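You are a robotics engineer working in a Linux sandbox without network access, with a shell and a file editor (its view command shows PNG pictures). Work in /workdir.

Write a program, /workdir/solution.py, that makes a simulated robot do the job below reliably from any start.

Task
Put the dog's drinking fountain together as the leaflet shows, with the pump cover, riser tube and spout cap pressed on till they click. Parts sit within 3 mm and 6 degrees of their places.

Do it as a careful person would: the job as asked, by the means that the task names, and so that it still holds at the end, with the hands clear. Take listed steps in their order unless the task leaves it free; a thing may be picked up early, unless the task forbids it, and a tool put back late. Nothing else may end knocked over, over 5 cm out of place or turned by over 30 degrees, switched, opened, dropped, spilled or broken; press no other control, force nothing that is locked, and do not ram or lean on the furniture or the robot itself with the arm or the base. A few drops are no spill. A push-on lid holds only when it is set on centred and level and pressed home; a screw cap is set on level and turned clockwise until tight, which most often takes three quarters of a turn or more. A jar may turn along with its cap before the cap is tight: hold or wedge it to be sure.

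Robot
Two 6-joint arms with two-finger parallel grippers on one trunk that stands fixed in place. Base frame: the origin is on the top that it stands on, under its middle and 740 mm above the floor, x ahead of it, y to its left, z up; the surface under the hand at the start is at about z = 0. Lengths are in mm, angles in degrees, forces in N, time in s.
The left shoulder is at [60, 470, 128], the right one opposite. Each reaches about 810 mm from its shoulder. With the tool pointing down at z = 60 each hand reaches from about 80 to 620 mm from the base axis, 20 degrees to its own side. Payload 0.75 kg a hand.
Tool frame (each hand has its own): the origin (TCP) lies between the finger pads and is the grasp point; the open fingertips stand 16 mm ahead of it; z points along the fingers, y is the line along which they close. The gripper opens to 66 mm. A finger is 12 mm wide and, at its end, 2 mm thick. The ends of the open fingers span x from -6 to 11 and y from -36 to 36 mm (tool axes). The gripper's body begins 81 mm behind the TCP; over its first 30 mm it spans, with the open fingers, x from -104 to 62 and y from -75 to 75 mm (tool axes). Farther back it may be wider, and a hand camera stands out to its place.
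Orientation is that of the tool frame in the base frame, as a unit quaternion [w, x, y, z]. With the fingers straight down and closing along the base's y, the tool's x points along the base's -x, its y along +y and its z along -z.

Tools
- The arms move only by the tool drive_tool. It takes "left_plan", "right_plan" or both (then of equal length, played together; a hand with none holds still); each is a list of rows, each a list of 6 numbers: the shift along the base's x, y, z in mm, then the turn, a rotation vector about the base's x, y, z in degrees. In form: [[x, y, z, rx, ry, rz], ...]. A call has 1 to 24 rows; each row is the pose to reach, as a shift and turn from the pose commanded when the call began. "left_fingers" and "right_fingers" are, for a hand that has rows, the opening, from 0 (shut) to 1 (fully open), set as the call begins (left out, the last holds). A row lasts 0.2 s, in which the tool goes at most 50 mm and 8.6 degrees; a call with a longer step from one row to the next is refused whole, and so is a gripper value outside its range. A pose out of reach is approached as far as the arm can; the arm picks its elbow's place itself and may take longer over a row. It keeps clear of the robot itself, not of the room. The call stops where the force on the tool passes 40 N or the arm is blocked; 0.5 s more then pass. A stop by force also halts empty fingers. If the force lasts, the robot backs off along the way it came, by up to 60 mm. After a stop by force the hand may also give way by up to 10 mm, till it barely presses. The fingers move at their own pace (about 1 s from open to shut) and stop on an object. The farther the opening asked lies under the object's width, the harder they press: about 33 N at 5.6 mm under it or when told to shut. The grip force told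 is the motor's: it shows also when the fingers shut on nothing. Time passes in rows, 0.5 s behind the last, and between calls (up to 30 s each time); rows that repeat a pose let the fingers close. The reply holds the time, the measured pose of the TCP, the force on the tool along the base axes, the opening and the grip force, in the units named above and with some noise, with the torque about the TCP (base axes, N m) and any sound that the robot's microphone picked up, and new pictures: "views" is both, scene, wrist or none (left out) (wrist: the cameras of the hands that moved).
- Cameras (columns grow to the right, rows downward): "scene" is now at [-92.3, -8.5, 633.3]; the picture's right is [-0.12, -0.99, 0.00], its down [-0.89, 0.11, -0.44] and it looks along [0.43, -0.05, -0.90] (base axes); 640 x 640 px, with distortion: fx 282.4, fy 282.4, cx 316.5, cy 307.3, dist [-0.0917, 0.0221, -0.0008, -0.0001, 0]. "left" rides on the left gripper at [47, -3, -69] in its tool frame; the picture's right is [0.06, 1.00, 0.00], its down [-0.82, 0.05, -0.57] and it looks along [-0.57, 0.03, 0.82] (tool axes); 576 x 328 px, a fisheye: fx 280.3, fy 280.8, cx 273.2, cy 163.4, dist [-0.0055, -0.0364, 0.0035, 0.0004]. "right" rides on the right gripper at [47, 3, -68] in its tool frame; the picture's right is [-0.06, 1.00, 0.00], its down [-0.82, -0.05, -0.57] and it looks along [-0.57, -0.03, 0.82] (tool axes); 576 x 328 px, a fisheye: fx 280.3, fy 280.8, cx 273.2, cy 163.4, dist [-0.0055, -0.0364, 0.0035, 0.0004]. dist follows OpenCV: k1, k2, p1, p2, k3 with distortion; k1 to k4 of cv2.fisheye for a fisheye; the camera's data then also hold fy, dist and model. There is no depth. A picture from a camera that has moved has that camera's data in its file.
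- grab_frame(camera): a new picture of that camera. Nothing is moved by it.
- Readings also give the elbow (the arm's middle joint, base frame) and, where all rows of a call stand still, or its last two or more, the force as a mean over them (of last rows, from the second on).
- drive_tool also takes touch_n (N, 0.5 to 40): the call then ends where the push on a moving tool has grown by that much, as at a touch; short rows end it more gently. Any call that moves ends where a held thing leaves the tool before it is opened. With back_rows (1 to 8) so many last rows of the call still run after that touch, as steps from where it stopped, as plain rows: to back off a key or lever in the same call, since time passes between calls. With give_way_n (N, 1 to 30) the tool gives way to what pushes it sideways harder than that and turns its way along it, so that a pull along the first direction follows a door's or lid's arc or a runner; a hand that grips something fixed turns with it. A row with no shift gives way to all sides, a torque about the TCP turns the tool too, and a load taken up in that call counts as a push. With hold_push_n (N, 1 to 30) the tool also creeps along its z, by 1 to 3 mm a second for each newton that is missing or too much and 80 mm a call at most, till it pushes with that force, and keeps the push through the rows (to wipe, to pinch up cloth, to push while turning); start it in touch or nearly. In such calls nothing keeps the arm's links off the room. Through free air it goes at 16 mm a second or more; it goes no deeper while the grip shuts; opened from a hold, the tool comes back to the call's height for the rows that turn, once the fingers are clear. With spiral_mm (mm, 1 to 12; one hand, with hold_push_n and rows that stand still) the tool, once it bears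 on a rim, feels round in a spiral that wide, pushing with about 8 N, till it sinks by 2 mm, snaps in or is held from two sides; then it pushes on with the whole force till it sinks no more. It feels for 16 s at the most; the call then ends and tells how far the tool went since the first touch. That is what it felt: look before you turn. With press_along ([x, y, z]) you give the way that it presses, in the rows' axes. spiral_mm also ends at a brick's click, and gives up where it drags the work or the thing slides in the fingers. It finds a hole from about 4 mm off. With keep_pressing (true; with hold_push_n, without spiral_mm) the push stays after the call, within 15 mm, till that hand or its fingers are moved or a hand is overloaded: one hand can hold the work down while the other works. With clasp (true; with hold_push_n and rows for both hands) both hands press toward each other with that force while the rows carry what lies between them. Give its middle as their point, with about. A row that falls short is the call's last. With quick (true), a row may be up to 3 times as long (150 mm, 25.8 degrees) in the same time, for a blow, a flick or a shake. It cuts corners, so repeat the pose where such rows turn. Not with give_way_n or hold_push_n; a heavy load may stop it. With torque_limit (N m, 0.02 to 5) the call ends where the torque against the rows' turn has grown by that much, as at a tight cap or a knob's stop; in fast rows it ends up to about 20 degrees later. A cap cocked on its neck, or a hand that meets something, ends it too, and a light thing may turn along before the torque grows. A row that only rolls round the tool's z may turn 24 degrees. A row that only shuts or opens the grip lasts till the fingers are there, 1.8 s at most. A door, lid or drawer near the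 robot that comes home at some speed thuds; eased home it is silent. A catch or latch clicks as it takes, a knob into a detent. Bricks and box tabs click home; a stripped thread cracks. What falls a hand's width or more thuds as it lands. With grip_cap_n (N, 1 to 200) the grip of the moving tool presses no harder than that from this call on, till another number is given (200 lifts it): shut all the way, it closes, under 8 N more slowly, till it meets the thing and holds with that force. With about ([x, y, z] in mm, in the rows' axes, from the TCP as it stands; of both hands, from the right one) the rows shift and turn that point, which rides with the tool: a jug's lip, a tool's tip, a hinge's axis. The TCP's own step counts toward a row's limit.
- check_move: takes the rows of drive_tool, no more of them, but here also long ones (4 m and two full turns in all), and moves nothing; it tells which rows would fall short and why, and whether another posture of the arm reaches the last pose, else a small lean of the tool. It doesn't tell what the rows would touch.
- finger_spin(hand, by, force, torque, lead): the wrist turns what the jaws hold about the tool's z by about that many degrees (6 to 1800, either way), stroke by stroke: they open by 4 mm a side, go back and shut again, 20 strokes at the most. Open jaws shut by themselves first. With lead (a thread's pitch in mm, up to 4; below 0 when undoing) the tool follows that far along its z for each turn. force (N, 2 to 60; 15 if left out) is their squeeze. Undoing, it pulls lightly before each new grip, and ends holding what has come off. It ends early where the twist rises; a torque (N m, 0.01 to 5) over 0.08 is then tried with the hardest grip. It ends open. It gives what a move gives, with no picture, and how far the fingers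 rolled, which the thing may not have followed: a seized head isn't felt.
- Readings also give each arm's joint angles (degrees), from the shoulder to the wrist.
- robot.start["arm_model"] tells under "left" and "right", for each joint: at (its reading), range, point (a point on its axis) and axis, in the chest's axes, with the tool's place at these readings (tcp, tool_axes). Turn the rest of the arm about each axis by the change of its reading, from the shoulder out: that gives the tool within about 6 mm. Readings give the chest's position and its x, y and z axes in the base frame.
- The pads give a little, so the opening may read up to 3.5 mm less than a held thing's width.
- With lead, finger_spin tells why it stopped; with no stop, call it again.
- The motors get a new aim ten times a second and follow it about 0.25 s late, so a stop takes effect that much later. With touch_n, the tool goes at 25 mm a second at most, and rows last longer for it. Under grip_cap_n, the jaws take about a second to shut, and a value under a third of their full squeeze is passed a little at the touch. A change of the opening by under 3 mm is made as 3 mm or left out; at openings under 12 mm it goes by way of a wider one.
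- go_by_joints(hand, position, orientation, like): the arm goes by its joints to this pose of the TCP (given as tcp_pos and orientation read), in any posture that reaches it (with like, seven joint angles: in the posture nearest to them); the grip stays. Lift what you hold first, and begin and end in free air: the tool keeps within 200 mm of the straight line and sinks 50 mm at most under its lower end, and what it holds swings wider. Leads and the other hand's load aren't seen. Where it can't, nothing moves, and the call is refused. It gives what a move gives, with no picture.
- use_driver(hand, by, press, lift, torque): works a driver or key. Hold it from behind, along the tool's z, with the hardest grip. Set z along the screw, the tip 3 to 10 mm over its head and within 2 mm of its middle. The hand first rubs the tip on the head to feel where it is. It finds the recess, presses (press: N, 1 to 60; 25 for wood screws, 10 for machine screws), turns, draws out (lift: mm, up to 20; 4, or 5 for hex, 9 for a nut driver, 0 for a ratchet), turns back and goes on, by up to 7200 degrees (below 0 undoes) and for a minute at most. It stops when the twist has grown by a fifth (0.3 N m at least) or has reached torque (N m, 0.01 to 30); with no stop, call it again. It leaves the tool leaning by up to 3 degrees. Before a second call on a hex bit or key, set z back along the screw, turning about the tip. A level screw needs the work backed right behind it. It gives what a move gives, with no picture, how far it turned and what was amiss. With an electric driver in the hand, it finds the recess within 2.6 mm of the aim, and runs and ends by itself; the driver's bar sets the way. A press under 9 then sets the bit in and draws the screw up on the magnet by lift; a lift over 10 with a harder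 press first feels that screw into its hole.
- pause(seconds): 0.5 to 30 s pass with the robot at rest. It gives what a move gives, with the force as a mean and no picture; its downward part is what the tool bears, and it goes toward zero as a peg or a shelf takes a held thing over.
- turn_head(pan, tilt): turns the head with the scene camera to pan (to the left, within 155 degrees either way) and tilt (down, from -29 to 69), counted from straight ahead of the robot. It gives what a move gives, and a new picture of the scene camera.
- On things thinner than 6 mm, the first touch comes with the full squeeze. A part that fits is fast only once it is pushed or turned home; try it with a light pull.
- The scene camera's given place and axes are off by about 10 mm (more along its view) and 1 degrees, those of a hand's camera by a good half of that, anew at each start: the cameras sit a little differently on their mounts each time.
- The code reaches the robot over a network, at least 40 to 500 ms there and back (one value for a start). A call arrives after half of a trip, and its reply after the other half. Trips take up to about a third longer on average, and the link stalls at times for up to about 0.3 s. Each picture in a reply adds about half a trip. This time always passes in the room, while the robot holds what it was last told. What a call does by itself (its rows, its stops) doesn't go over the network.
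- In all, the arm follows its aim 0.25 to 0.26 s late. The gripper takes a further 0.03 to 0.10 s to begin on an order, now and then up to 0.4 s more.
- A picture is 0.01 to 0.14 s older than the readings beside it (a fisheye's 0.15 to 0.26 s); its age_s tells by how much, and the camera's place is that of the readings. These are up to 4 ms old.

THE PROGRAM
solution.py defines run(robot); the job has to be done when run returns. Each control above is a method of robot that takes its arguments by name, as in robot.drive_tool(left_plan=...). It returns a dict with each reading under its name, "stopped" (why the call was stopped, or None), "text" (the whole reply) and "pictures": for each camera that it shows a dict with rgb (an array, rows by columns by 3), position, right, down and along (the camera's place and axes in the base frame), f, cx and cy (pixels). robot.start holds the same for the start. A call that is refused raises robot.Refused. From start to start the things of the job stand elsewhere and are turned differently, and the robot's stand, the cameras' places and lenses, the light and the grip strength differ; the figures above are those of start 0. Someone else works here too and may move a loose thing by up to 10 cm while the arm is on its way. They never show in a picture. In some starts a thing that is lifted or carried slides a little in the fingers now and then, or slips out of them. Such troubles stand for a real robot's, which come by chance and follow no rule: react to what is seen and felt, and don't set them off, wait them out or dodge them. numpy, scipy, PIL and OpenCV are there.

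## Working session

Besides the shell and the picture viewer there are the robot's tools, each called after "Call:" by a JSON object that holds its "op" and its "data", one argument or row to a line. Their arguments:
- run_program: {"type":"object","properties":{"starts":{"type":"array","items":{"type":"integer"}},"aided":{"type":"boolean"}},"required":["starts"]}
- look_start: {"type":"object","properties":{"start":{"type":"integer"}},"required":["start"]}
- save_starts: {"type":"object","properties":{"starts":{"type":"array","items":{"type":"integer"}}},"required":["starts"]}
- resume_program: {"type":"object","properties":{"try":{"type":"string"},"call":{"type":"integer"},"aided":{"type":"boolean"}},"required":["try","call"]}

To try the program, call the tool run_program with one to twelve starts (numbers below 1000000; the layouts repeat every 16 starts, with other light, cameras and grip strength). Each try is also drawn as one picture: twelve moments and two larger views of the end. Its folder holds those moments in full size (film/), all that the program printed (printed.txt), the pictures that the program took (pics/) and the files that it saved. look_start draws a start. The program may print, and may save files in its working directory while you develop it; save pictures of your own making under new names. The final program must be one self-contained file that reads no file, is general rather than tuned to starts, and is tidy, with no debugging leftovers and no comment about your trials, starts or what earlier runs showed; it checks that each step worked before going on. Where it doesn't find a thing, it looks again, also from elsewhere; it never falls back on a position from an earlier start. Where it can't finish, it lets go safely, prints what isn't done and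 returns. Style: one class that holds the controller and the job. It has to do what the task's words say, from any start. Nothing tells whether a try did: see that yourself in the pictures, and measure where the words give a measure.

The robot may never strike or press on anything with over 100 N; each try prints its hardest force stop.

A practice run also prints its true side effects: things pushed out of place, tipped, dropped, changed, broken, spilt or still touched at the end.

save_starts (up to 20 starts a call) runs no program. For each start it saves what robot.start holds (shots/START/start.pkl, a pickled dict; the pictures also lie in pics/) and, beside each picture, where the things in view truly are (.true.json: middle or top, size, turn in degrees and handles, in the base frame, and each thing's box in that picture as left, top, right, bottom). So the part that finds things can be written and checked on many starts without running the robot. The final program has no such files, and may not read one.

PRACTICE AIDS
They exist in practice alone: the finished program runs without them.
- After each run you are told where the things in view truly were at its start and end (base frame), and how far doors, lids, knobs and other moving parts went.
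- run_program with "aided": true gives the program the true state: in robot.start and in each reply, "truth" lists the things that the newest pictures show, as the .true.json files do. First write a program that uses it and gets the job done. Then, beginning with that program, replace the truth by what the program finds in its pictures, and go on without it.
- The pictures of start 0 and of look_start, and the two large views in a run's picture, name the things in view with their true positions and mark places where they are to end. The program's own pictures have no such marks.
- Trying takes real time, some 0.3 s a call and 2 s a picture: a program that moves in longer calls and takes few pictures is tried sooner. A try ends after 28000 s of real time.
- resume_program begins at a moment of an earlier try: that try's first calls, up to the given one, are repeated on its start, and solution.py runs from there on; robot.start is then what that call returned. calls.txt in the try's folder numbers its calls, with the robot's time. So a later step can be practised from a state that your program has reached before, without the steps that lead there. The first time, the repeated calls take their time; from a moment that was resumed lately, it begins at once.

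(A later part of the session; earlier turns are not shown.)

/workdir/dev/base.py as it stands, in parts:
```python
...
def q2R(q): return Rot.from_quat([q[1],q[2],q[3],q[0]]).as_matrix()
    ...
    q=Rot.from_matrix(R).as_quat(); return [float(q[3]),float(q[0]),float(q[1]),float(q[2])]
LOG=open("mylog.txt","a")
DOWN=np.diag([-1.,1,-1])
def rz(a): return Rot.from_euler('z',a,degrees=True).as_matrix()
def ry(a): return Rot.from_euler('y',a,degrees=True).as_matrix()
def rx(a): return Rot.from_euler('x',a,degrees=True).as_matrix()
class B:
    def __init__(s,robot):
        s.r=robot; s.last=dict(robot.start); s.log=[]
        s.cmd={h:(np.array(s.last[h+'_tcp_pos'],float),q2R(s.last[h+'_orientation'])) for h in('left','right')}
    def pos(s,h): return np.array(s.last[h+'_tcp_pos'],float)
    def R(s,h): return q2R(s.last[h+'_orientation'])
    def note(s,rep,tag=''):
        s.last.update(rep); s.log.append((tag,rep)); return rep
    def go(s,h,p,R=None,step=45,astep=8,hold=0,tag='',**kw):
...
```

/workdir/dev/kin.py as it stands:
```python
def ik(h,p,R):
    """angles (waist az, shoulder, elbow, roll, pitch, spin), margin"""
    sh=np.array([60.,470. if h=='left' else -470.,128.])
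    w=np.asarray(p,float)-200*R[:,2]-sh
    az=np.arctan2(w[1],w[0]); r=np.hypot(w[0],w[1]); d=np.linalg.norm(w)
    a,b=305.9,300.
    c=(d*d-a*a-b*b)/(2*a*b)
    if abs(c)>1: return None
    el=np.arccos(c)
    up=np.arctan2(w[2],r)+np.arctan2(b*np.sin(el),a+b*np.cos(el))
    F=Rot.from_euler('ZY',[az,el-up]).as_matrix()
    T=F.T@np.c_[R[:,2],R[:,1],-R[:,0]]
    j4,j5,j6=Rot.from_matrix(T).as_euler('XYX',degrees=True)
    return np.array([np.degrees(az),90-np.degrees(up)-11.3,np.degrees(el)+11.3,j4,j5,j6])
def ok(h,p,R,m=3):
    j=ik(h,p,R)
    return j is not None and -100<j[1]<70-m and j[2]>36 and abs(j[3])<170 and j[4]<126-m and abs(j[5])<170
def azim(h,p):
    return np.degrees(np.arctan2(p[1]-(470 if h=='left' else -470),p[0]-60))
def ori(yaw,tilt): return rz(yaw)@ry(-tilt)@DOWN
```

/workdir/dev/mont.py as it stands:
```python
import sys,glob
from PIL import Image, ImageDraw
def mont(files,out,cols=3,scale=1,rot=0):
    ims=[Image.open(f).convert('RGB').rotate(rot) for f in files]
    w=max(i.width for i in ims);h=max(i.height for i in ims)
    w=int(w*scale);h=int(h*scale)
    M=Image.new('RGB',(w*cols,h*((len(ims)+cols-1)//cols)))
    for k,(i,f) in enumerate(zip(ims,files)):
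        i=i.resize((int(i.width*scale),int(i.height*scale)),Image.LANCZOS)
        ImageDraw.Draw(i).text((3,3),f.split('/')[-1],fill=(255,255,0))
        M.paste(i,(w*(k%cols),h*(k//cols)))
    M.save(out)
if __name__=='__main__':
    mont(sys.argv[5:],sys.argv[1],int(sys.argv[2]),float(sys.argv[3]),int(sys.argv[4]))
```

Call:
{"op": "run_program", "data": {
  "starts": [8],
  "aided": true
}}

```text
start 8: the program ran to its end; ended at 124 s after 71 calls; force stops 1, the hardest at 40 N; side effects: none; picture: runs/004_start8/film.png
truly, at the start (base frame, mm): fountain basin middle [335.0, -40.0, 52.0], turned -90.0 degrees; fountain pump middle [328.0, -199.0, 22.0], turned 79.0 degrees; pump impeller middle [245.0, 166.0, 16.0], turned 176.0 degrees; foam sleeve middle [449.0, 120.0, 15.0], turned -157.0 degrees; filter tray middle [531.0, 312.0, 12.0], turned -36.0 degrees; carbon filter middle [499.0, -100.0, 9.0], turned 38.0 degrees; carbon filter middle [167.0, 41.0, 9.0], turned 89.0 degrees; steel lid middle [446.0, -419.0, 10.0], turned 106.0 degrees; pump cover middle [344.0, 122.0, 16.0], turned -5.0 degrees; riser tube middle [478.0, -216.0, 37.0], turned -85.0 degrees; spout cap middle [188.0, 254.0, 13.0], turned -40.0 degrees; leaflet middle [661.0, -56.0, 133.0], turned -90.0 degrees
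truly, at the end (base frame, mm): fountain basin middle [335.0, -40.0, 52.0], turned -90.0 degrees; fountain pump middle [328.0, -199.0, 22.0], turned 79.0 degrees; pump impeller middle [245.0, 166.0, 16.0], turned 176.0 degrees; foam sleeve middle [448.0, 120.0, 15.0], turned -157.0 degrees; filter tray middle [528.0, 312.0, 12.0], turned -37.0 degrees; carbon filter middle [499.0, -100.0, 9.0], turned 38.0 degrees; carbon filter middle [167.0, 41.0, 9.0], turned 89.0 degrees; steel lid middle [446.0, -419.0, 10.0], turned 106.0 degrees; pump cover middle [344.0, 122.0, 16.0], turned -5.0 degrees; riser tube middle [478.0, -216.0, 37.0], turned -85.0 degrees; spout cap middle [188.0, 254.0, 13.0], turned -40.0 degrees
skip foam sleeve 0 -25 24
STOPPED stopped in row 6 (left hand): the force on the tool passed its limit at 40 N (the readings are from after the stop); the commanded pose is now the measured one [] [341.3, 124.5, 79.2] [6.5, -7.7, 3.5]
skip carbon filter 0 -25 24
skip riser tube 0 -25 24
```

```bash
cd /workdir; cut -c1-150 runs/004_start8/mylog.txt | head -40; python3 dev/mont.py pics/a.png 3 1 180 $(ls runs/004_start8/pics/0*_left.png | tail -n +2 | head -15);  python3 dev/mont.py pics/b.png 3 1 180 $(ls runs/004_start8/pics/0*_left.png | tail -n +17)
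```

```text
 left cmd [300. 350. 200.] err [-0.4 -1.7 -1.1] [ 0.   0.5 -0.3] F [6.2, -5.1, 2.9] J [26.7, -16.4, 0.0, 112.9, 0.3, 84.0, 26.4] open 65.9 0.1 t 1.3
 right cmd [ 300. -350.  200.] err [ 2.  -0.2  7.2] [ 0.3  0.  -0.2] F [6.4, 3.2, 3.8] J [26.1, -16.8, 0.0, 111.6, 0.3, 85.1, 26.3] open 65.9 0.0 t 3.
 left cmd [531. 312. 170.] err [-4.8  2.1 -4.6] [-0.4  0.4  0.1] F [-13.2, 4.2, -4.1] J [18.3, 27.8, 0.0, 62.3, 0.5, 90.2, -0.2] open 65.9 0.0 t 5.5
filter tray left cmd [531. 312.  46.] err [-1.1  0.1  2.2] [-0.4  0.2  0. ] F [1.6, -0.5, 3.4] J [18.4, 32.8, 0.0, 76.6, 0.6, 70.5, -0.3] open 65.9 0.
filter tray left cmd [531. 312.  84.] err [ -5.6   1.7 -16.8] [0.2 2.1 0. ] F [0.4, 0.4, -6.7] J [18.3, 32.1, 0.0, 74.1, 0.5, 75.8, -0.3] open 65.9 0.
filter tray left cmd [531. 312.  48.] err [-2.2  0.  -1.5] [-0.3 -0.  -0. ] F [-10.5, 3.4, 0.0] J [18.5, 54.9, 0.0, 39.7, 0.2, 110.3, -0.1] open 65.9 
filter tray left cmd [512.  318.4  44. ] err [ -3.2   1.7 -10.6] [-0.   1.3 -0. ] F [11.8, -4.2, -2.9] J [18.2, 18.3, 0.0, 108.0, 1.1, 29.9, -1.1] ope
filter tray left cmd [531. 312. 154.] err [-3.5  0.5 -3.1] [-0.4  0.4  0. ] F [-14.9, 4.2, -5.1] J [18.4, 28.3, 0.0, 64.2, 0.5, 87.8, -0.2] open 65.9 
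 left cmd [531. 312. 170.] err [-3.3  0.7 -6.5] [-0.3  0.8  0. ] F [-12.5, 3.6, -5.6] J [18.4, 28.5, 0.0, 61.6, 0.5, 90.6, -0.2] open 65.9 0.1 t 16.7
 left cmd [449. 120. 170.] err [-3.7  1.1 -3.8] [-0.   0.5  0. ] F [-12.8, 11.1, -5.6] J [42.0, 35.5, 0.0, 49.2, 0.4, 95.8, 0.0] open 65.9 0.0 t 18.3
foam sleeve left cmd [449. 120.  52.] err [-3.1  1.2  0.1] [-0.3  0.2  0.1] F [2.8, -3.0, 4.4] J [42.0, 37.6, 0.0, 67.4, 0.4, 75.0, 0.0] open 65.9 0.0
foam sleeve left cmd [449. 120.  90.] err [ -4.3   2.6 -18. ] [1.1 1.8 0.1] F [0.7, 0.4, -4.6] J [41.9, 37.7, 0.0, 63.3, 0.4, 81.0, 0.0] open 65.9 0.1
foam sleeve left cmd [434.1 133.4  50. ] err [ -1.    2.7 -10.3] [ 0.6  1.2 -0.1] F [9.1, -6.8, -2.3] J [41.6, 22.0, 0.0, 100.5, 0.8, 33.9, -0.9] open
foam sleeve left cmd [449. 120. 160.] err [-3.   1.4 -2.7] [-0.   0.6  0. ] F [-13.7, 11.8, -4.5] J [41.9, 35.4, 0.0, 51.0, 0.4, 94.1, -0.1] open 65.9
 left cmd [449. 120. 170.] err [-2.9  1.2 -2.7] [-0.   0.6  0. ] F [-13.4, 12.0, -6.4] J [41.9, 35.6, 0.0, 48.7, 0.4, 96.1, -0.1] open 65.9 0.0 t 26.6
 left cmd [344. 122. 170.] err [-1.1 -1.2 -9. ] [ 0.6  1.1 -0. ] F [9.4, -11.2, 3.2] J [50.8, 19.3, 0.0, 76.7, 0.4, 85.4, -0.1] open 65.9 0.1 t 27.9
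pump cover left cmd [344. 122.  54.] err [-1.5 -0.7  2.3] [-0.5  0.1 -0.2] F [1.2, -1.4, 4.1] J [50.8, 23.5, 0.0, 90.7, 0.5, 65.5, -0.4] open 65.9 0.0
pump cover left cmd [344. 122.  92.] err [ -4.7   3.5 -14.5] [ 1.2  1.5 -0.1] F [0.0, -0.4, -5.2] J [50.8, 22.3, 0.0, 88.3, 0.5, 71.1, -0.3] open 65.9
pump cover left cmd [331.4 137.5  52. ] err [-0.1  1.1 -2.8] [0.4 0.1 0.7] F [8.1, -8.3, -2.5] J [50.9, 9.4, 0.0, 118.3, -1.0, 27.7, 1.4] open 65.9 0.
pump cover left cmd [344. 122. 162.] err [-1.2  0.5  2.7] [-0.  -0.6  0.2] F [-7.8, 7.9, -4.1] J [51.1, 17.8, 0.0, 78.2, -0.5, 83.8, 0.6] open 65.9 0.
 left cmd [344. 122. 170.] err [-0.8  0.1  2.1] [ 0.1 -0.6  0.4] F [-8.0, 8.3, -4.4] J [51.1, 17.8, 0.0, 76.7, -0.5, 85.2, 0.6] open 65.9 0.0 t 38.6
 left cmd [188. 254. 170.] err [ 2.4 -4.   4.7] [-0.5 -0.6  0.4] F [4.1, -6.3, 1.4] J [59.6, -19.0, 0.0, 119.8, -0.3, 78.5, 0.7] open 65.9 0.1 t 40.3
spout cap left cmd [188. 254.  48.] err [-0.1  0.   8.3] [-0.8 -0.9  0.5] F [0.8, -1.6, 4.6] J [59.7, -10.2, 0.0, 136.5, -0.5, 52.6, 1.2] open 65.9 0.
spout cap left cmd [188. 254.  86.] err [-1.7  3.1  0.7] [ 0.4 -0.4  0.7] F [0.1, -0.6, -6.9] J [59.8, -13.6, 0.0, 133.0, -0.5, 60.9, 1.2] open 65.9 0
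spout cap left cmd [188. 254.  50.] err [-0.8  1.7  6.6] [-0.4 -0.8  0.3] F [-4.8, 7.0, -0.9] J [59.5, 6.3, 0.0, 120.9, -0.3, 77.1, 0.6] open 65.9 0.1
spout cap left cmd [177.8 271.2  46. ] err [0.9 0.4 5.2] [-0.3 -0.3  0.8] F [5.3, -6.7, 0.0] J [59.5, -27.7, 0.0, 156.9, -1.2, 25.5, 1.9] open 65.9 0.
spout cap left cmd [188. 254. 156.] err [-1.4  0.1  2.7] [-0.2 -0.7  0.4] F [-4.3, 5.2, -4.1] J [60.0, -19.2, 0.0, 123.2, -0.4, 75.6, 1.1] open 65.9 0
 left cmd [188. 254. 170.] err [-1.   0.4 -0.6] [ 0.5 -0.1  0.4] F [0.1, -0.4, -6.2] J [59.8, -19.2, 0.0, 121.1, -0.4, 78.4, 0.8] open 65.9 0.1 t 51.2
 left cmd [245. 166. 170.] err [-2.2  1.8  1.9] [-0.2 -0.6  0.2] F [-4.9, 6.5, -3.2] J [59.1, -0.4, 0.0, 101.4, -0.4, 78.7, 0.6] open 65.9 0.0 t 52.5
pump impeller left cmd [245. 166.  54.] err [ 0.2 -2.1  8.4] [-0.5 -0.7  0.3] F [0.1, -1.9, 4.9] J [59.1, 7.5, 0.0, 113.7, -0.5, 57.9, 0.9] open 65.9 
pump impeller left cmd [245. 166.  92.] err [-2.   2.5 -4.4] [ 0.9 -0.1  0.4] F [-0.5, -1.2, -7.3] J [59.0, 5.2, 0.0, 111.3, -0.5, 64.2, 0.9] open 65.
pump impeller left cmd [245. 166.  56.] err [-1.7  1.3  4.5] [-0.2 -0.8  0. ] F [-6.0, 8.7, -1.1] J [59.0, 22.7, 0.0, 95.0, -0.4, 86.7, 0.6] open 65.9
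pump impeller left cmd [234.6 183.1  52. ] err [0.2 1.1 2. ] [ 0.1 -0.1  0.9] F [5.6, -7.9, -2.0] J [58.9, -6.5, 0.0, 137.7, -1.5, 23.9, 2.3] open 65.
pump impeller left cmd [245. 166. 162.] err [-1.8  2.1  3.3] [-0.3 -0.6  0.4] F [-5.2, 7.5, -4.1] J [58.9, -0.3, 0.0, 102.5, -0.3, 77.2, 0.6] open 65.
 left cmd [245. 166. 170.] err [-1.7  1.9  0.6] [-0.1 -0.5  0.4] F [-3.7, 5.6, -3.7] J [58.9, -0.3, 0.0, 101.5, -0.3, 78.5, 0.6] open 65.9 0.1 t 63.2
 left cmd [300. 350. 200.] err [ 2.2 -3.6  3.6] [ 0.7 -0.5  0.1] F [7.0, -3.8, 1.3] J [27.6, -16.2, 0.0, 111.8, -0.8, 84.4, 27.8] open 65.9 0.0 t 65.4
 right cmd [ 446. -419.  170.] err [-4.7 -3.4  2.2] [ 0.6  0.7 -0.2] F [-8.3, -1.5, -1.8] J [6.8, 6.0, 0.0, 93.3, 0.7, 81.5, -0.7] open 65.9 0.1 t 66.
steel lid right cmd [ 446. -419.   42.] err [-2.  -3.1  9.3] [ 0.7 -0.2 -0.1] F [2.8, 0.5, 4.2] J [6.8, 13.8, 0.0, 107.2, 0.8, 58.8, -1.2] open 65.9 0
steel lid right cmd [ 446. -419.   80.] err [-6.3 -3.4 -4. ] [ 0.5  1.5 -0.1] F [-0.5, -0.4, -6.1] J [6.8, 11.7, 0.0, 104.8, 0.8, 64.9, -1.1] open 65.
steel lid right cmd [ 446. -419.   44.] err [-3.8 -2.4  4.2] [ 0.7  0.4 -0.5] F [-12.0, -0.7, -1.3] J [6.9, 29.7, 0.0, 86.1, 0.6, 89.6, -0.5] open 65.
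```

View /workdir/pics/a.png

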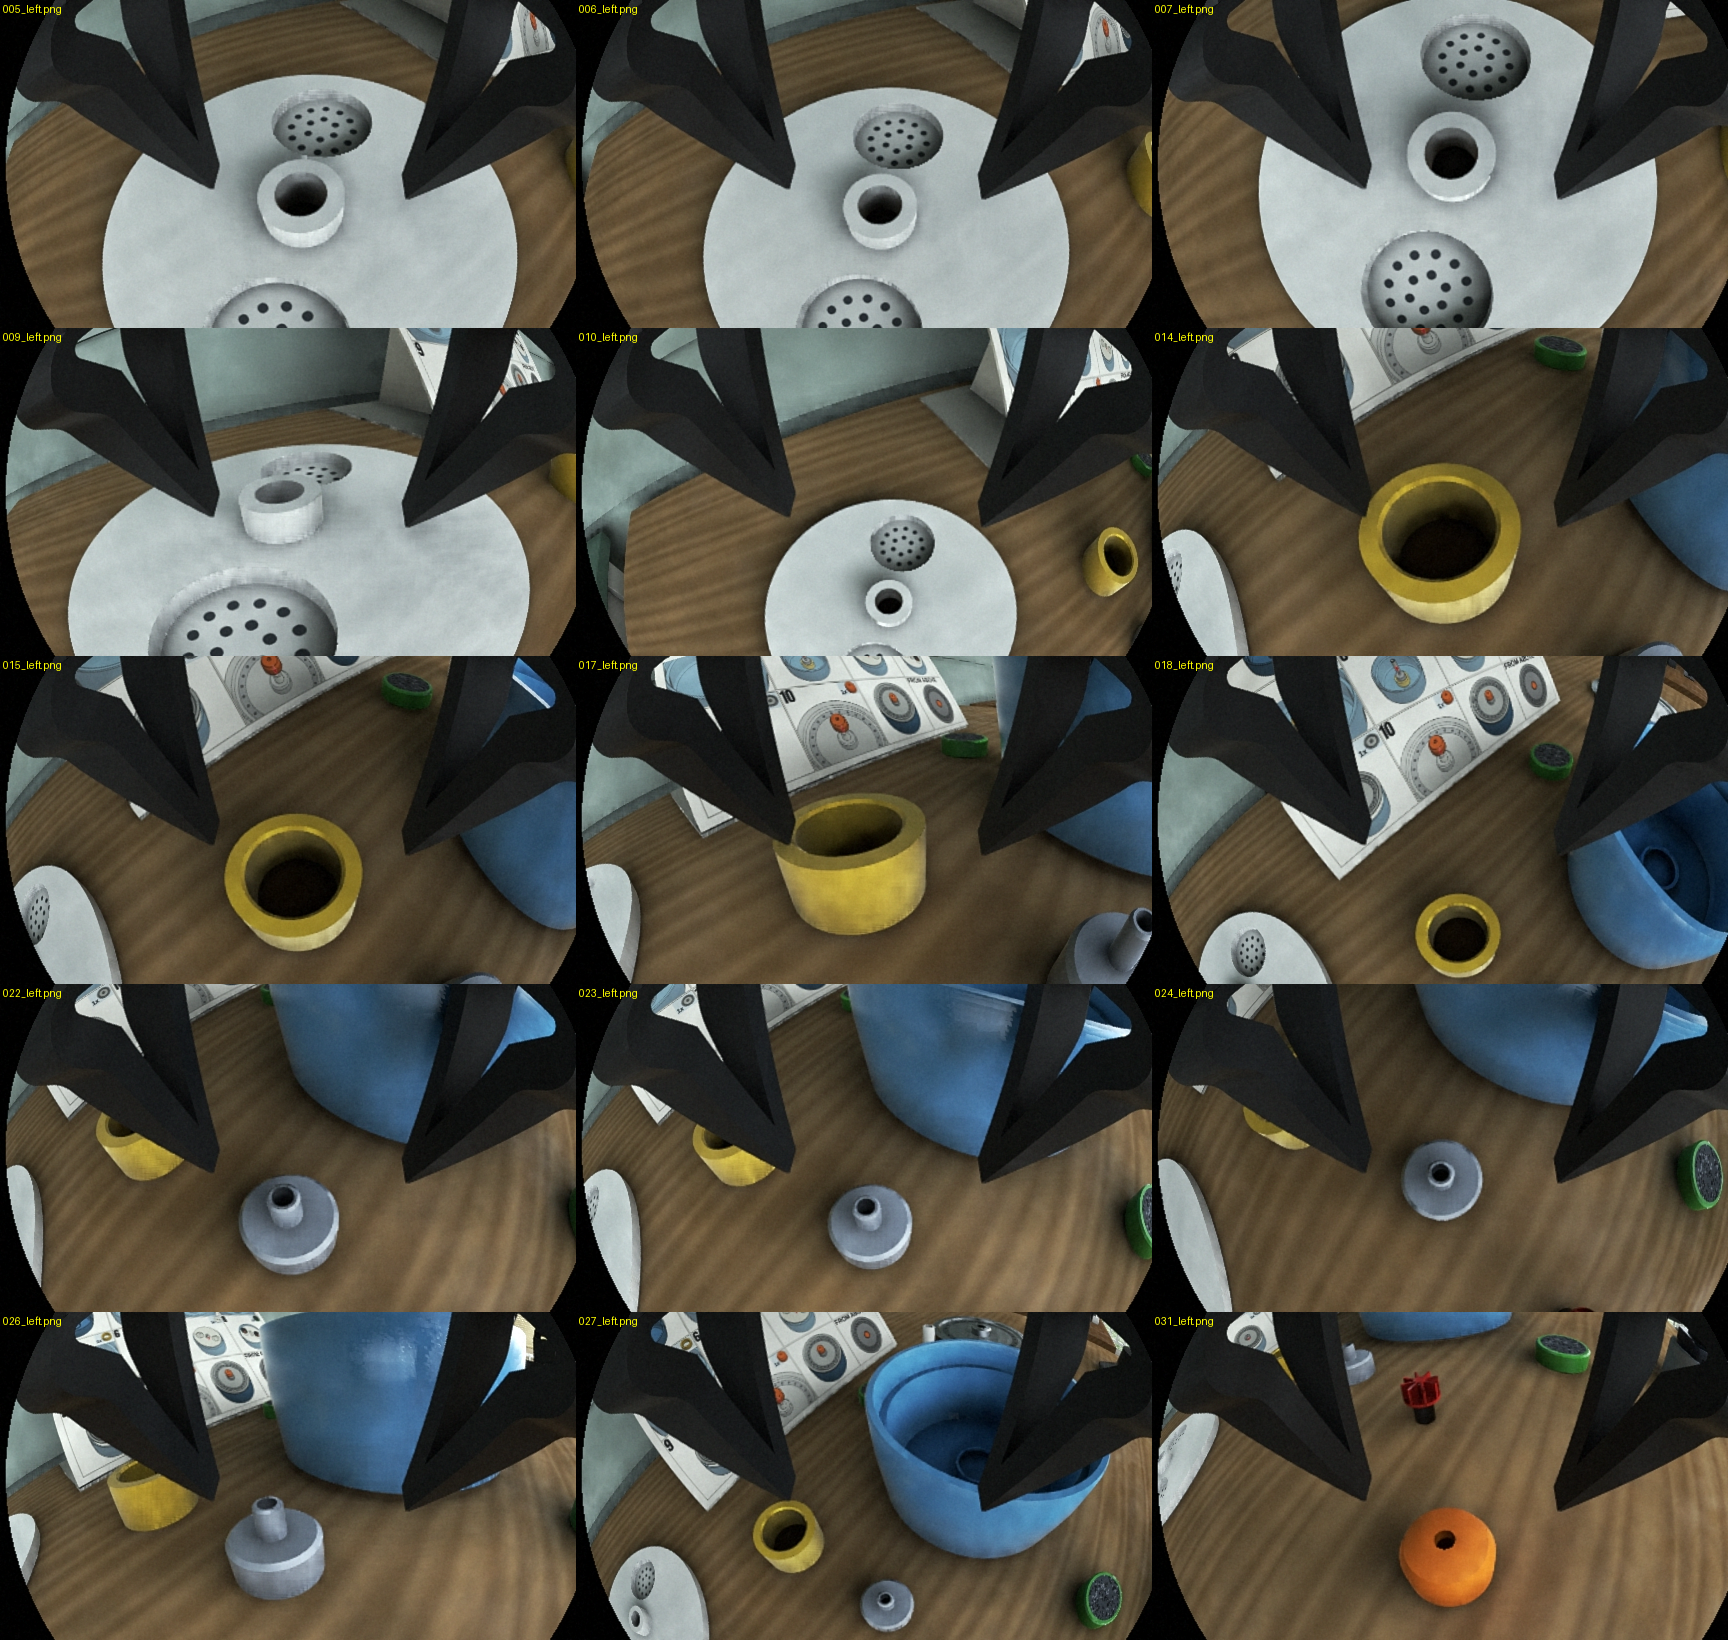

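View /workdir/pics/b.png

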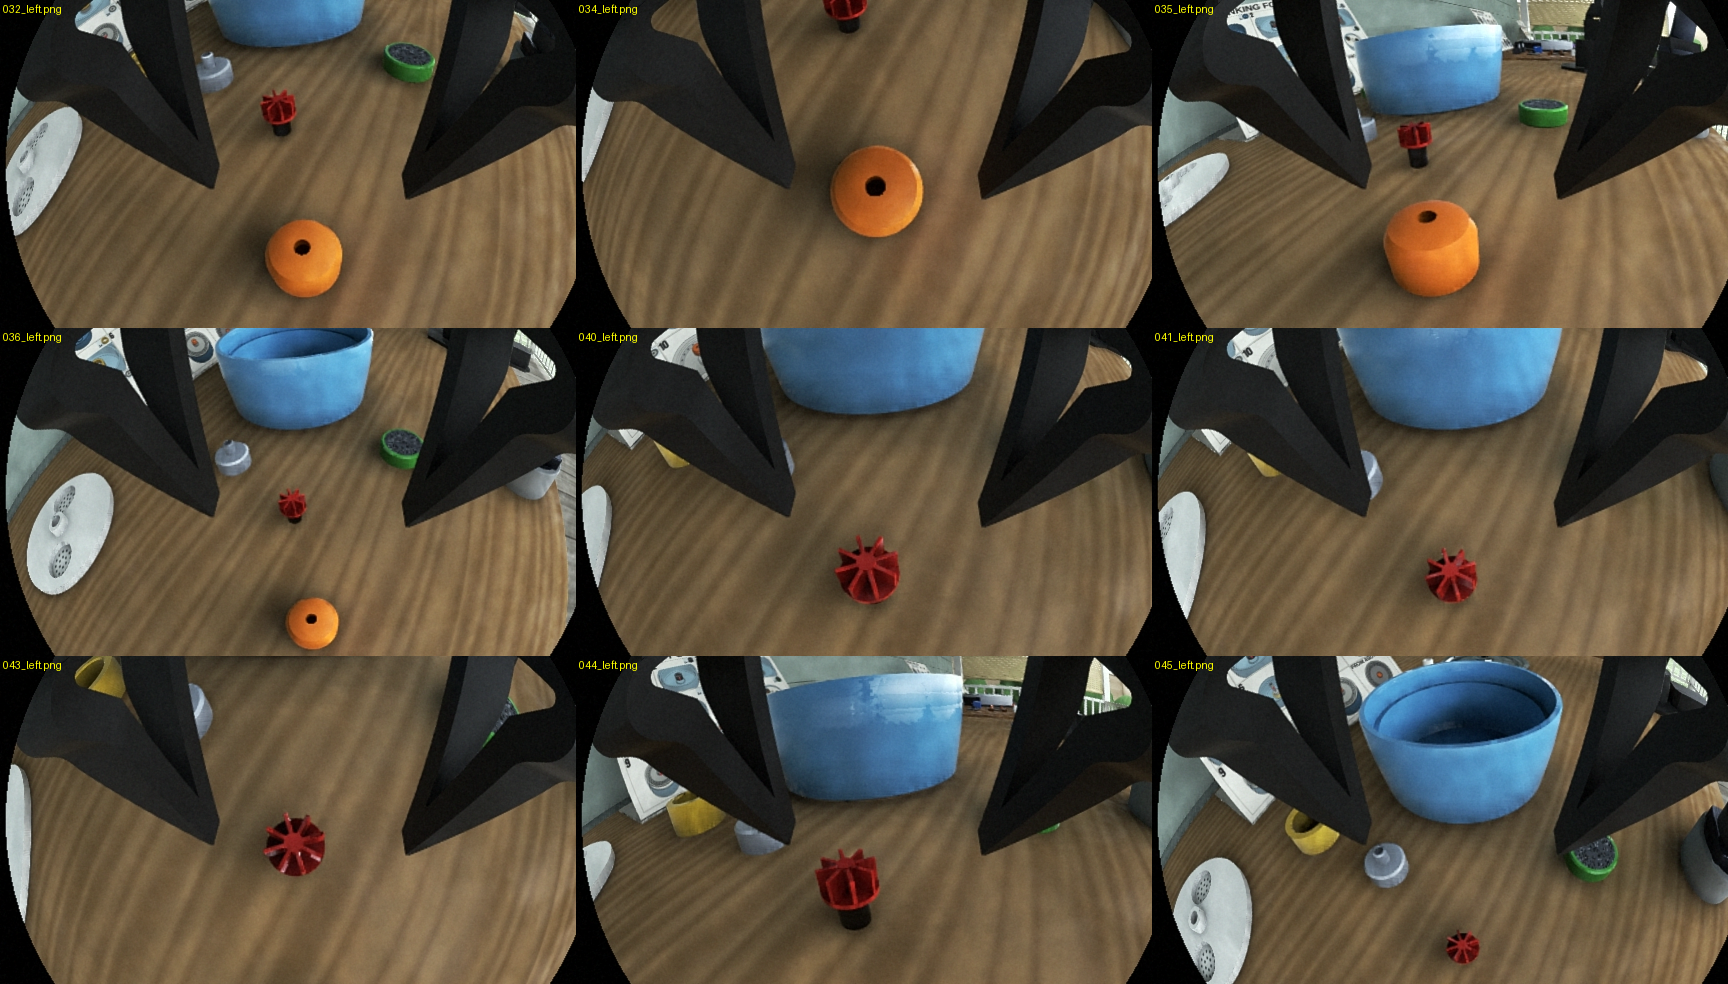

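```bash
cd /workdir; python3 dev/mont.py pics/a.png 3 1 180 $(ls runs/004_start8/pics/0*_right.png | tail -n +2 | head -12);  python3 dev/mont.py pics/b.png 3 1 180 $(ls runs/004_start8/pics/0*_right.png | tail -n +14)
```

```text
(no output)
```

View /workdir/pics/a.png

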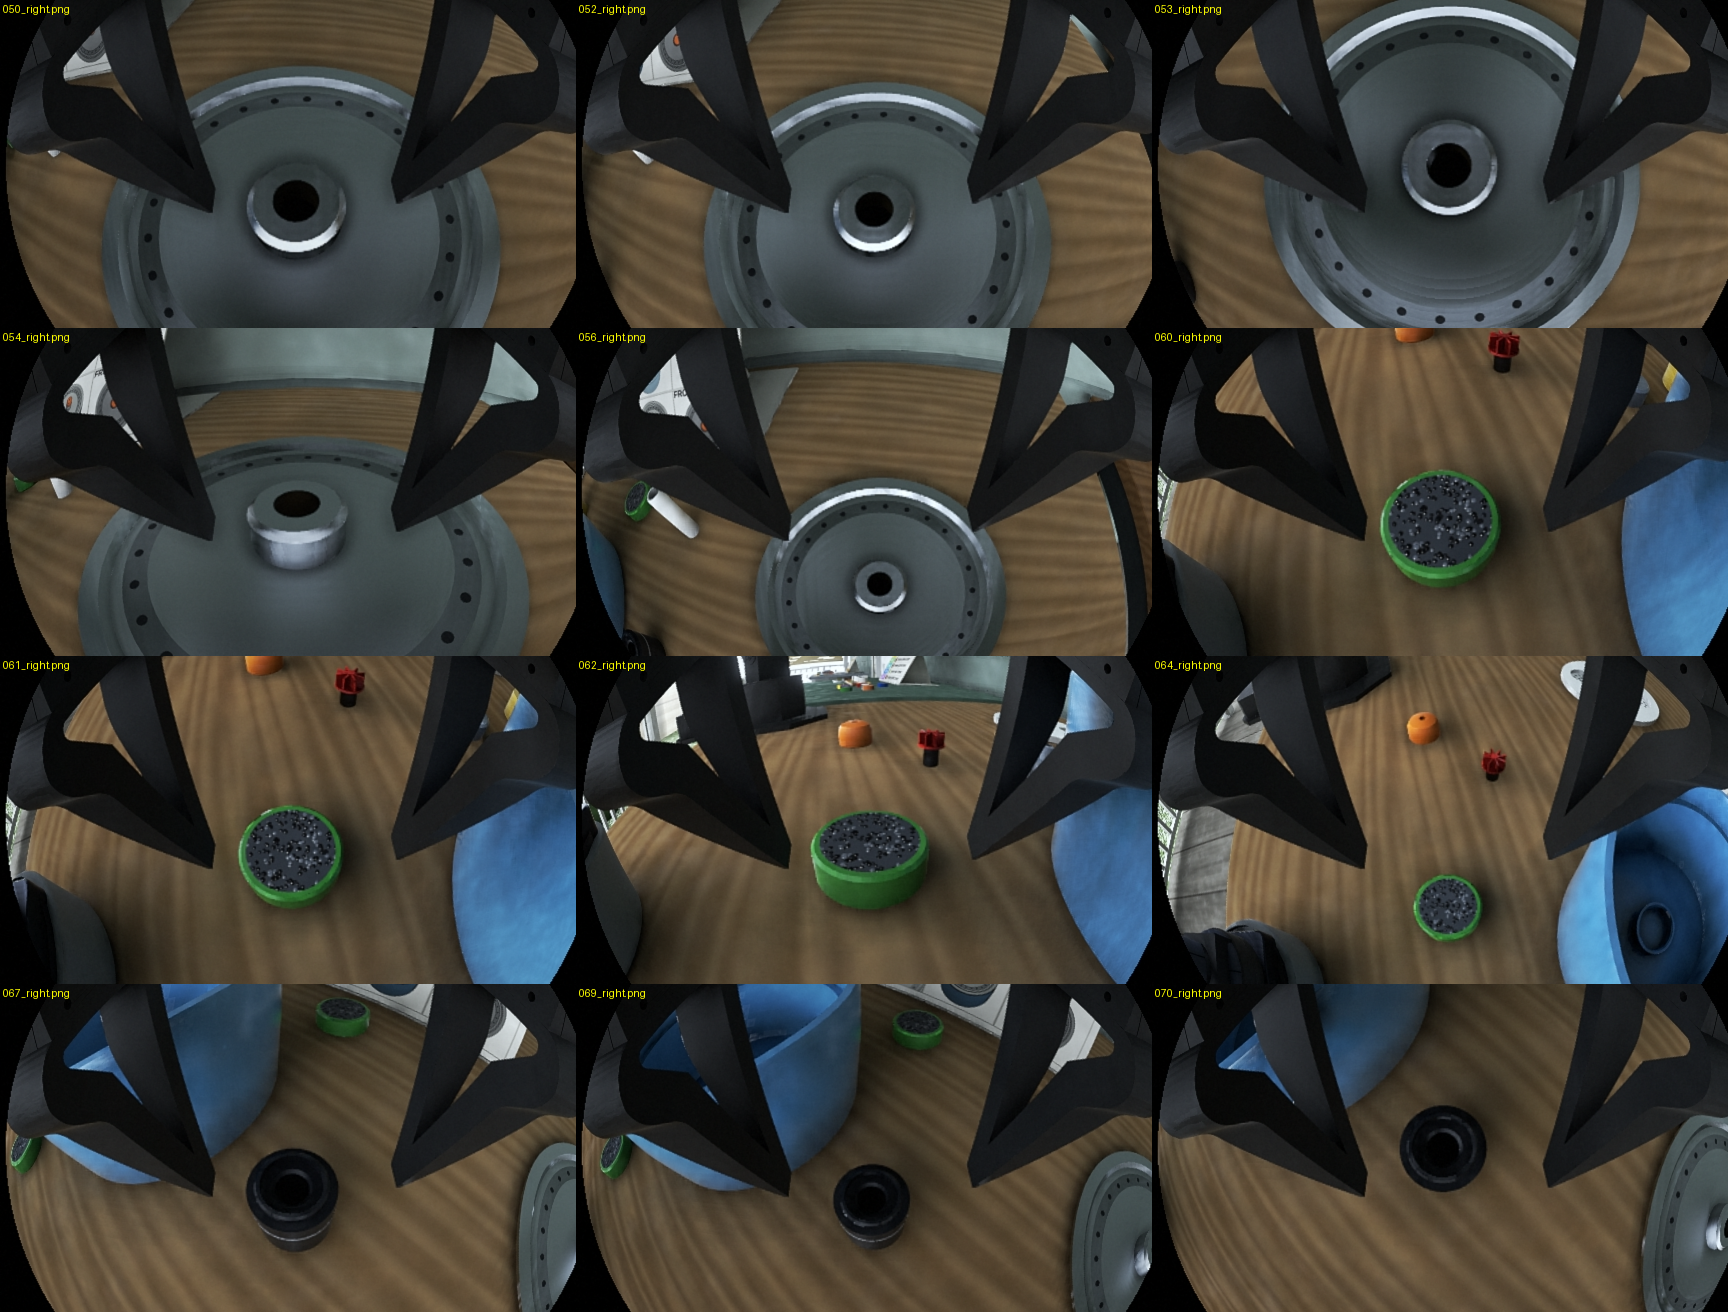

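View /workdir/pics/b.png

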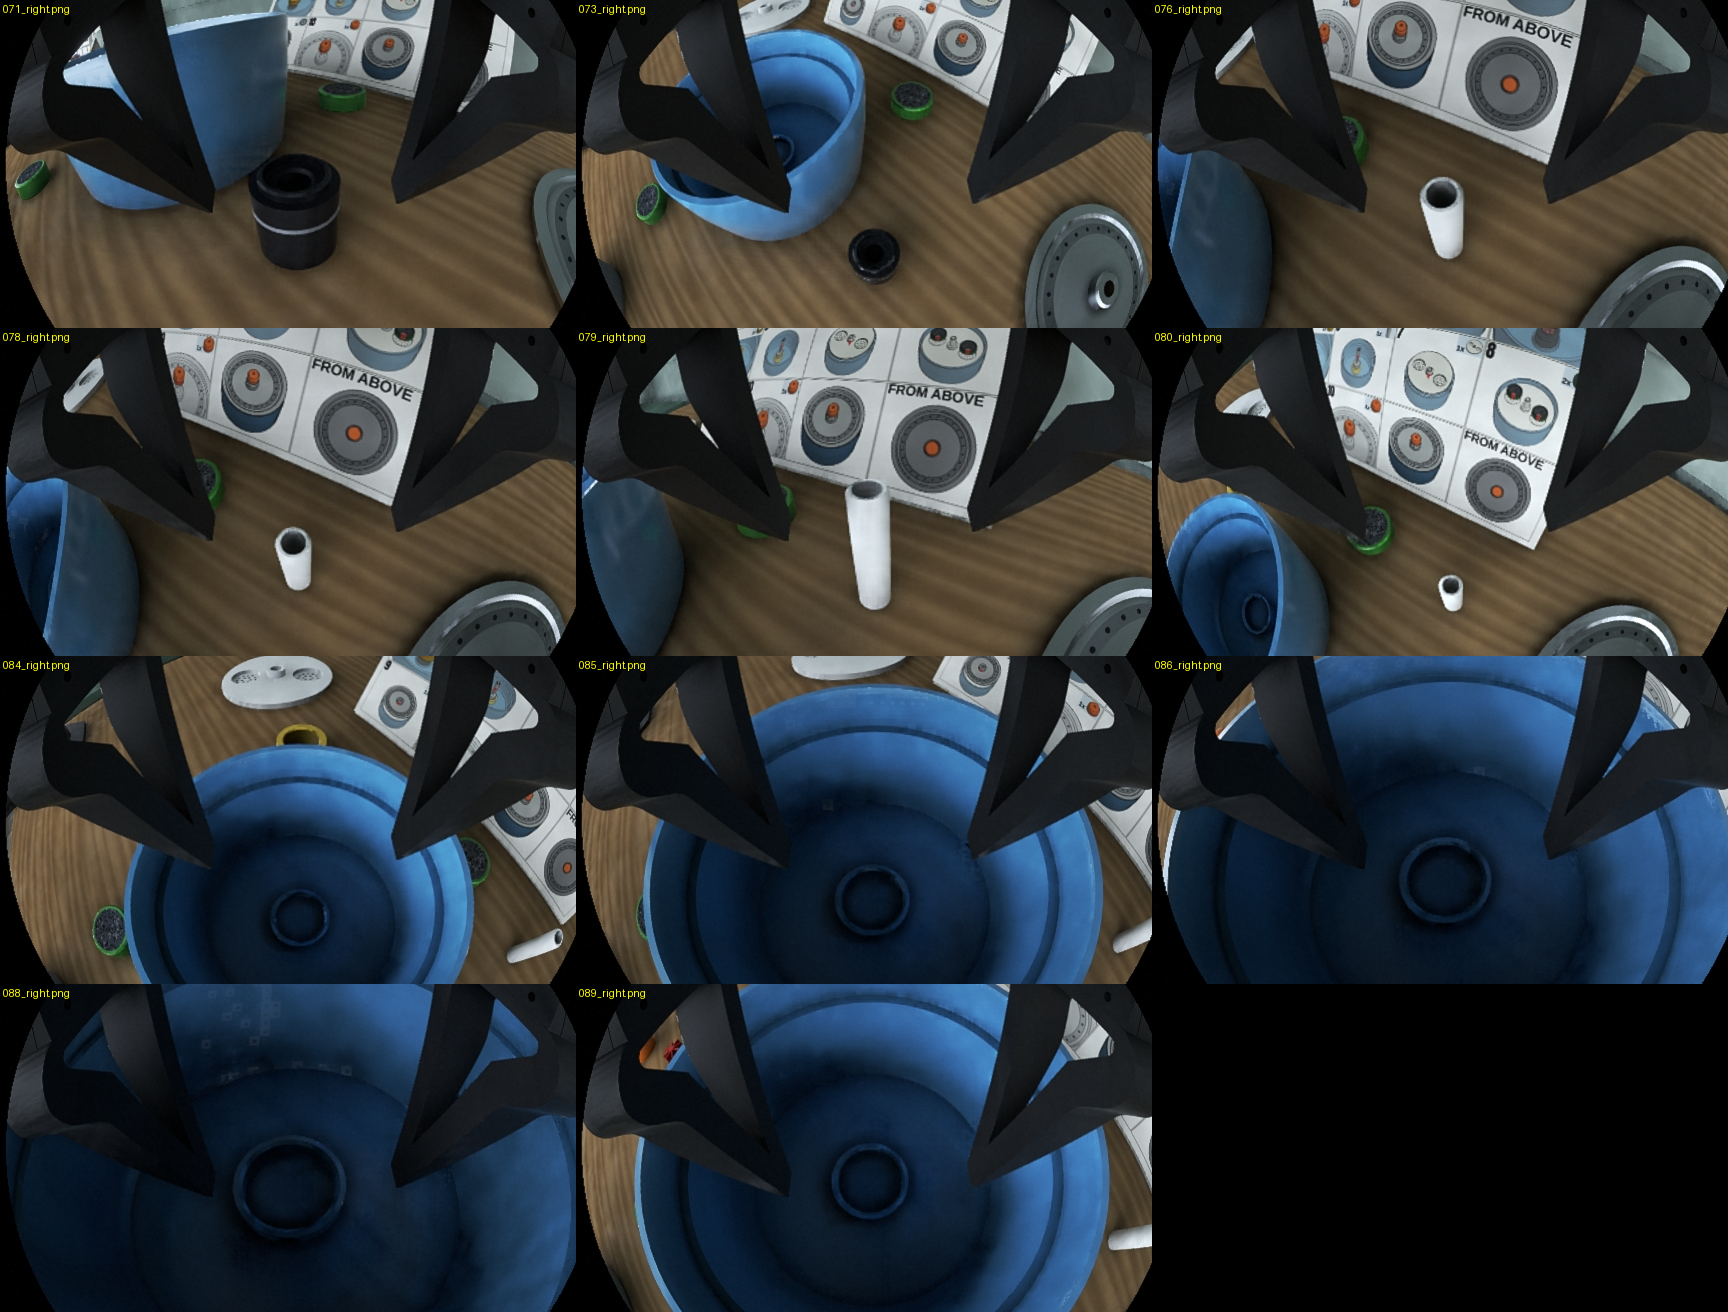

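```bash
cd /workdir; cat >> dev/kin.py <<'E'
def fk(h,j,jac=False):
    p=np.array([60.,470. if h=='left' else -470.,128.]); 
    A=rz(j[0]); pts=[p];ax=[np.array([0,0,1.])]
    pts.append(p); ax.append(A[:,1])
    A=A@ry(j[1]+11.3-90); p=p+305.9*A[:,0]; pts.append(p); ax.append(A[:,1])
    A=A@ry(j[2]-11.3); p=p+300*A[:,0]; pts+= [p]*3; ax.append(A[:,0])
    A=A@rx(j[3]); ax.append(A[:,1]); A=A@ry(j[4]); ax.append(A[:,0]); A=A@rx(j[5])
    p=p+200*A[:,0]; R=np.c_[-A[:,2],A[:,1],A[:,0]]
    if jac: return p,R,np.array([np.r_[np.cross(a,p-q)/1000,a] for a,q in zip(ax,pts)]).T
    return p,R
E
cat > dev/an1.py <<'E'
exec(open('/workdir/dev/base.py').read().replace('"mylog.txt"','"/dev/null"')); exec(open('/workdir/dev/kin.py').read())
import re,sys
np.set_printoptions(suppress=True,precision=2,linewidth=200)
L=pickle.load(open('/workdir/runs/004_start8/log.pkl','rb'))
lines=open('/workdir/runs/004_start8/mylog.txt').read().splitlines()
D={'left':[],'right':[]}
for ln in lines:
    m=re.search(r'(left|right) cmd \[(.*?)\] err \[(.*?)\] \[(.*?)\].* t (\S+)$',ln)
    h=m[1];p=np.array(m[2].split(),float);e=np.array(m[4].split(),float);t=float(m[5])
    r=[r for _,r in L if r['time_s']==t][0]
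    Rm=q2R(r[h+'_orientation']); Rc=Rot.from_rotvec(-e,degrees=True).as_matrix()@Rm
    jc=ik(h,p,Rc); j=ik(h,r[h+'_tcp_pos'],Rm)
    _,_,J=fk(h,j,True)
    tau=J.T@np.r_[r[h+'_force'],r[h+'_moment']]
    D[h].append((jc,j,tau))
for h in D:
    pj=None
    for jc,j,tau in D[h][:22]:
        if pj is not None: print(np.sign((j-pj).round()).astype(int),jc-j,-tau)
        pj=j
    A=np.array(D[h])
    for k in range(6):
        print(h,k,np.polyfit(A[:,0,k]-A[:,1,k],-A[:,2,k],1), np.corrcoef(A[:,0,k]-A[:,1,k],-A[:,2,k])[0,1])
E
python3 dev/an1.py
```

```text
[ 1  1 -1  0  1  1] [-0.26  1.08 -2.66  0.51  1.33 -0.16] [ 0.07 -1.26 -3.76 -0.01 -2.53  0.03]
[ 0  1  1  0 -1  0] [-0.15  0.32 -0.11  0.47 -0.27 -0.3 ] [-0.04  1.43  1.08  0.05 -0.05  0.02]
[ 0 -1 -1  0  1  0] [-0.17 -1.19 -1.3   0.49  0.44 -0.3 ] [-0.27 -2.95 -1.49 -0.02  0.42  0.01]
[ 0  1 -1  0  1  0] [-0.02  0.93 -2.07  0.27  1.23 -0.05] [ 0.08 -0.62 -1.99 -0.03 -1.72  0.01]
[ 0 -1  1 -1 -1  1] [-0.28 -1.02 -0.43  0.98  0.21 -0.94] [ 0.12 -0.52  3.25  0.09  1.72  0.03]
[ 0  1 -1  1  1 -1] [-0.13  0.59 -1.57  0.51  0.73 -0.15] [ 0.39 -1.86 -4.52  0.05 -2.79 -0.01]
[ 0  0 -1  0  1  0] [-0.17  0.28 -1.7   0.54  0.76 -0.17] [ 0.27 -2.03 -3.99  0.02 -2.32  0.01]
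[-1  1 -1  0  1  0] [ 0.05  0.8  -2.14  0.34  0.96  0.09] [ 0.2  -1.98 -4.3   0.1  -3.1  -0.01]
[ 0  1  1  0 -1  0] [-0.01  0.73 -1.29  0.37  0.61 -0.  ] [0.18 2.3  2.11 0.14 0.52 0.  ]
[ 0  0 -1  0  1  0] [-0.04 -1.27 -1.25  0.39  0.45 -0.01] [-0.38 -2.05 -0.94 -0.11  0.4  -0.02]
[ 0 -1  1 -1 -1  1] [-0.36 -1.09 -0.11  0.92 -0.1  -1.03] [-0.53 -0.48  2.8  -0.05  1.56  0.05]
[ 0  1 -1  1  1 -1] [-0.05  0.54 -1.45  0.4   0.47 -0.02] [ 0.25 -1.5  -4.29  0.   -3.29 -0.03]
[ 0  0 -1  0  1  0] [-0.04  0.53 -1.45  0.4   0.47  0.  ] [ 0.04 -2.34 -4.67 -0.03 -3.3  -0.  ]
[-1 -1  1  0 -1  0] [-0.01 -1.05 -0.15  0.47  0.04 -0.05] [-0.1   0.7   4.06 -0.09  2.66 -0.01]
[ 0  1  1  0 -1  0] [ 0.03  0.45 -0.25  0.43  0.13 -0.35] [ 0.06  1.75  1.5  -0.05  0.15 -0.08]
[ 0 -1 -1  0  1  0] [ 0.   -1.1  -1.22  0.42  0.43 -0.24] [ 0.08 -1.99 -1.03  0.02  0.4   0.03]
[ 0 -1  1  1 -1 -1] [ 0.16 -0.31 -0.09 -1.12  0.02  1.7 ] [-0.45 -0.47  3.1  -0.08  1.58  0.02]
[ 0  1 -1 -1  1  1] [ 0.29  0.56 -0.32 -0.47  0.14  0.54] [ 0.48 -1.12 -3.47  0.18 -1.91  0.  ]
[ 0  0 -1  0  1  0] [ 0.31  0.37 -0.15 -0.53  0.08  0.75] [ 0.44 -1.17 -3.58  0.11 -2.   -0.01]
[-1 -1  1  0 -1  0] [ 0.2  -0.23  1.11 -0.27 -0.15  0.66] [-0.07  0.36  2.7   0.01  1.86 -0.01]
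[ 0  1  1  0 -1  0] [ 0.32  1.89  0.01 -0.47 -0.76  1.11] [0.01 1.   1.52 0.07 0.09 0.02]
left 0 [0.22 0.04] 0.25107746036834866
left 1 [ 0.39 -0.73] 0.26054362265781944
left 2 [2.1  0.51] 0.6461488807175462
left 3 [-0.04  0.06] -0.2111485391985486
left 4 [-1.72 -0.15] -0.5654755256023656
left 5 [0.01 0.  ] 0.33868536444066794
[-1  1 -1  0 -1 -1] [ 0.76  0.61 -0.38 -0.69 -0.85  0.67] [ 0.2  -0.61 -2.9   0.14 -1.97 -0.02]
[ 0  1  1  0 -1  0] [ 0.76  1.46 -0.13 -0.78 -1.05  1.07] [-0.08  1.54  1.79  0.05  0.27  0.02]
[ 0 -1 -1  0  1  0] [ 0.73 -0.05 -0.8  -0.75 -0.59  0.96] [ 0.11 -2.03 -1.45  0.13  0.26  0.02]
[ 0  1 -1  0  1  1] [ 0.61  0.86 -0.71 -0.63 -0.46  0.42] [-0.3  -1.13 -3.65 -0.23 -1.74  0.02]
[ 0 -1  1  1 -1 -1] [ 0.81  0.27  0.39 -2.77 -1.3   3.04] [ 0.02 -0.32  2.72 -0.05  1.24 -0.03]
[ 0  1 -1 -1  1  1] [ 0.76  0.52 -0.   -0.98 -0.9   0.67] [ 0.21 -0.78 -3.3   0.05 -1.85  0.02]
[ 0  0 -1  0  1  0] [ 0.59 -0.24 -0.1  -0.84 -0.67  0.42] [ 0.35 -1.49 -2.17  0.14 -0.49  0.05]
[ 1  1 -1  0  1  1] [ 0.29  0.3  -0.42 -0.88 -0.57 -0.21] [-0.03 -2.48 -4.55  0.07 -3.14 -0.05]
[ 0  1  1  0 -1  0] [ 0.43  0.5   0.76 -1.03 -1.37  0.3 ] [-0.2   2.21  1.91 -0.05  0.39  0.02]
[ 0  0 -1  0  1  0] [ 0.44 -1.17 -0.32 -0.94 -0.85  0.22] [-0.35 -2.53 -1.48 -0.07  0.17 -0.02]
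[ 0 -1  1  1 -1 -1] [ 0.13  0.79  0.26 -1.54 -0.52  3.72] [-0.47  3.25  4.92  0.59  1.61  0.46]
[ 0  1 -1 -1  1  1] [ 0.55 -0.38  1.05 -0.89 -1.27  0.31] [ 0.44 -2.42 -5.1   0.14 -3.52 -0.04]
[ 0  0 -1  0  1  0] [ 0.51 -0.32  0.82 -0.82 -0.99  0.31] [ 0.14 -2.52 -4.78  0.04 -3.4  -0.01]
[-1 -1  1  0 -1  0] [ 0.74 -1.12  1.62 -0.78 -1.43  0.57] [-0.47  0.25  3.6  -0.24  2.17  0.01]
[ 0  1  1  0 -1  0] [ 0.51  1.04  0.56 -0.8  -1.32  0.57] [-0.13  1.6   1.63  0.04  0.1   0.08]
[ 0 -1 -1  0  1  0] [ 0.47 -0.33 -0.22 -0.83 -0.79  0.48] [ 0.09 -2.15 -1.57  0.15  0.27  0.04]
[ 0  1 -1  0  1 -1] [ 0.65  1.2  -0.38 -0.75 -0.83  1.7 ] [ 0.24  1.98 -2.19 -0.23 -2.17  0.31]
[ 0 -1  1  1 -1 -1] [ 0.65  0.43  0.42 -2.82 -1.73  3.03] [-0.13  0.2   2.88 -0.02  1.29  0.03]
[ 0  1 -1 -1  1  1] [ 0.77  0.74 -0.33 -0.86 -0.55  0.7 ] [ 0.15 -0.83 -3.65  0.01 -1.85 -0.04]
[0 0 0 0 0 0] [ 0.78  0.64  0.41 -0.86 -1.2   0.71] [-0.07 -0.13 -1.16 -0.13 -1.03 -0.01]
[-1  1 -1  0  1  0] [ 0.74  0.63 -0.67 -0.72 -0.58  0.53] [ 0.04 -1.46 -4.1   0.11 -2.68 -0.03]
right 0 [ 0.53 -0.33] 0.3557533439871752
right 1 [ 0.81 -0.28] 0.3475377223958671
right 2 [ 2.42 -1.05] 0.5512553583330669
right 3 [-0.03 -0.02] -0.11280969062059504
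right 4 [-2.36 -2.56] -0.4842561333521673
right 5 [ 0.07 -0.02] 0.6190444805560221
```

```bash
cd /workdir; cat > dev/e3.py <<'E'
def run(robot):
    b=B(robot); h='right'
    b.go('left',[300,350,200],DOWN)
    P=np.array([335,-40,170.]); az=azim(h,P); R=ori(az,0)
    u=rz(az)[:,0]; v=rz(az)[:,1]; z=np.array([0,0,1.])
    b.go(h,P,R,hold=2)
    def rec(tag):
        p,Rc=b.cmd[h]; e=Rot.from_matrix(rz(az).T@b.R(h)@R.T@rz(az)).as_rotvec(degrees=True)
        DATA.append((tag,b.last['time_s'],rz(az).T@(p-P),rz(az).T@(b.pos(h)-P),e,rz(az).T@np.array(b.last[h+'_force']),rz(az).T@np.array(b.last[h+'_moment']),ik(h,p,Rc),ik(h,b.pos(h),b.R(h)),b.last[h+'_joint angles']))
    DATA=[]
    for d in (-30*z,0*z,-30*u,0*z,30*v,0*z):
        b.go(h,P+d,R); rec('step')
        for t in (0.5,0.5,1,2,4):
            b.note(robot.pause(seconds=t)); rec('pause')
    for ax,st in ((z,3),(u,1.5),(v,1.5)):
        for k in list(range(-1,-9,-1))+list(range(-7,9))+list(range(7,-1,-1)):
            b.go(h,P+ax*k*st,R); rec('stair')
    pickle.dump(DATA,open('data.pkl','wb'))
E
cat dev/base.py dev/kin.py dev/e3.py > solution.py
```

```text
(no output)
```

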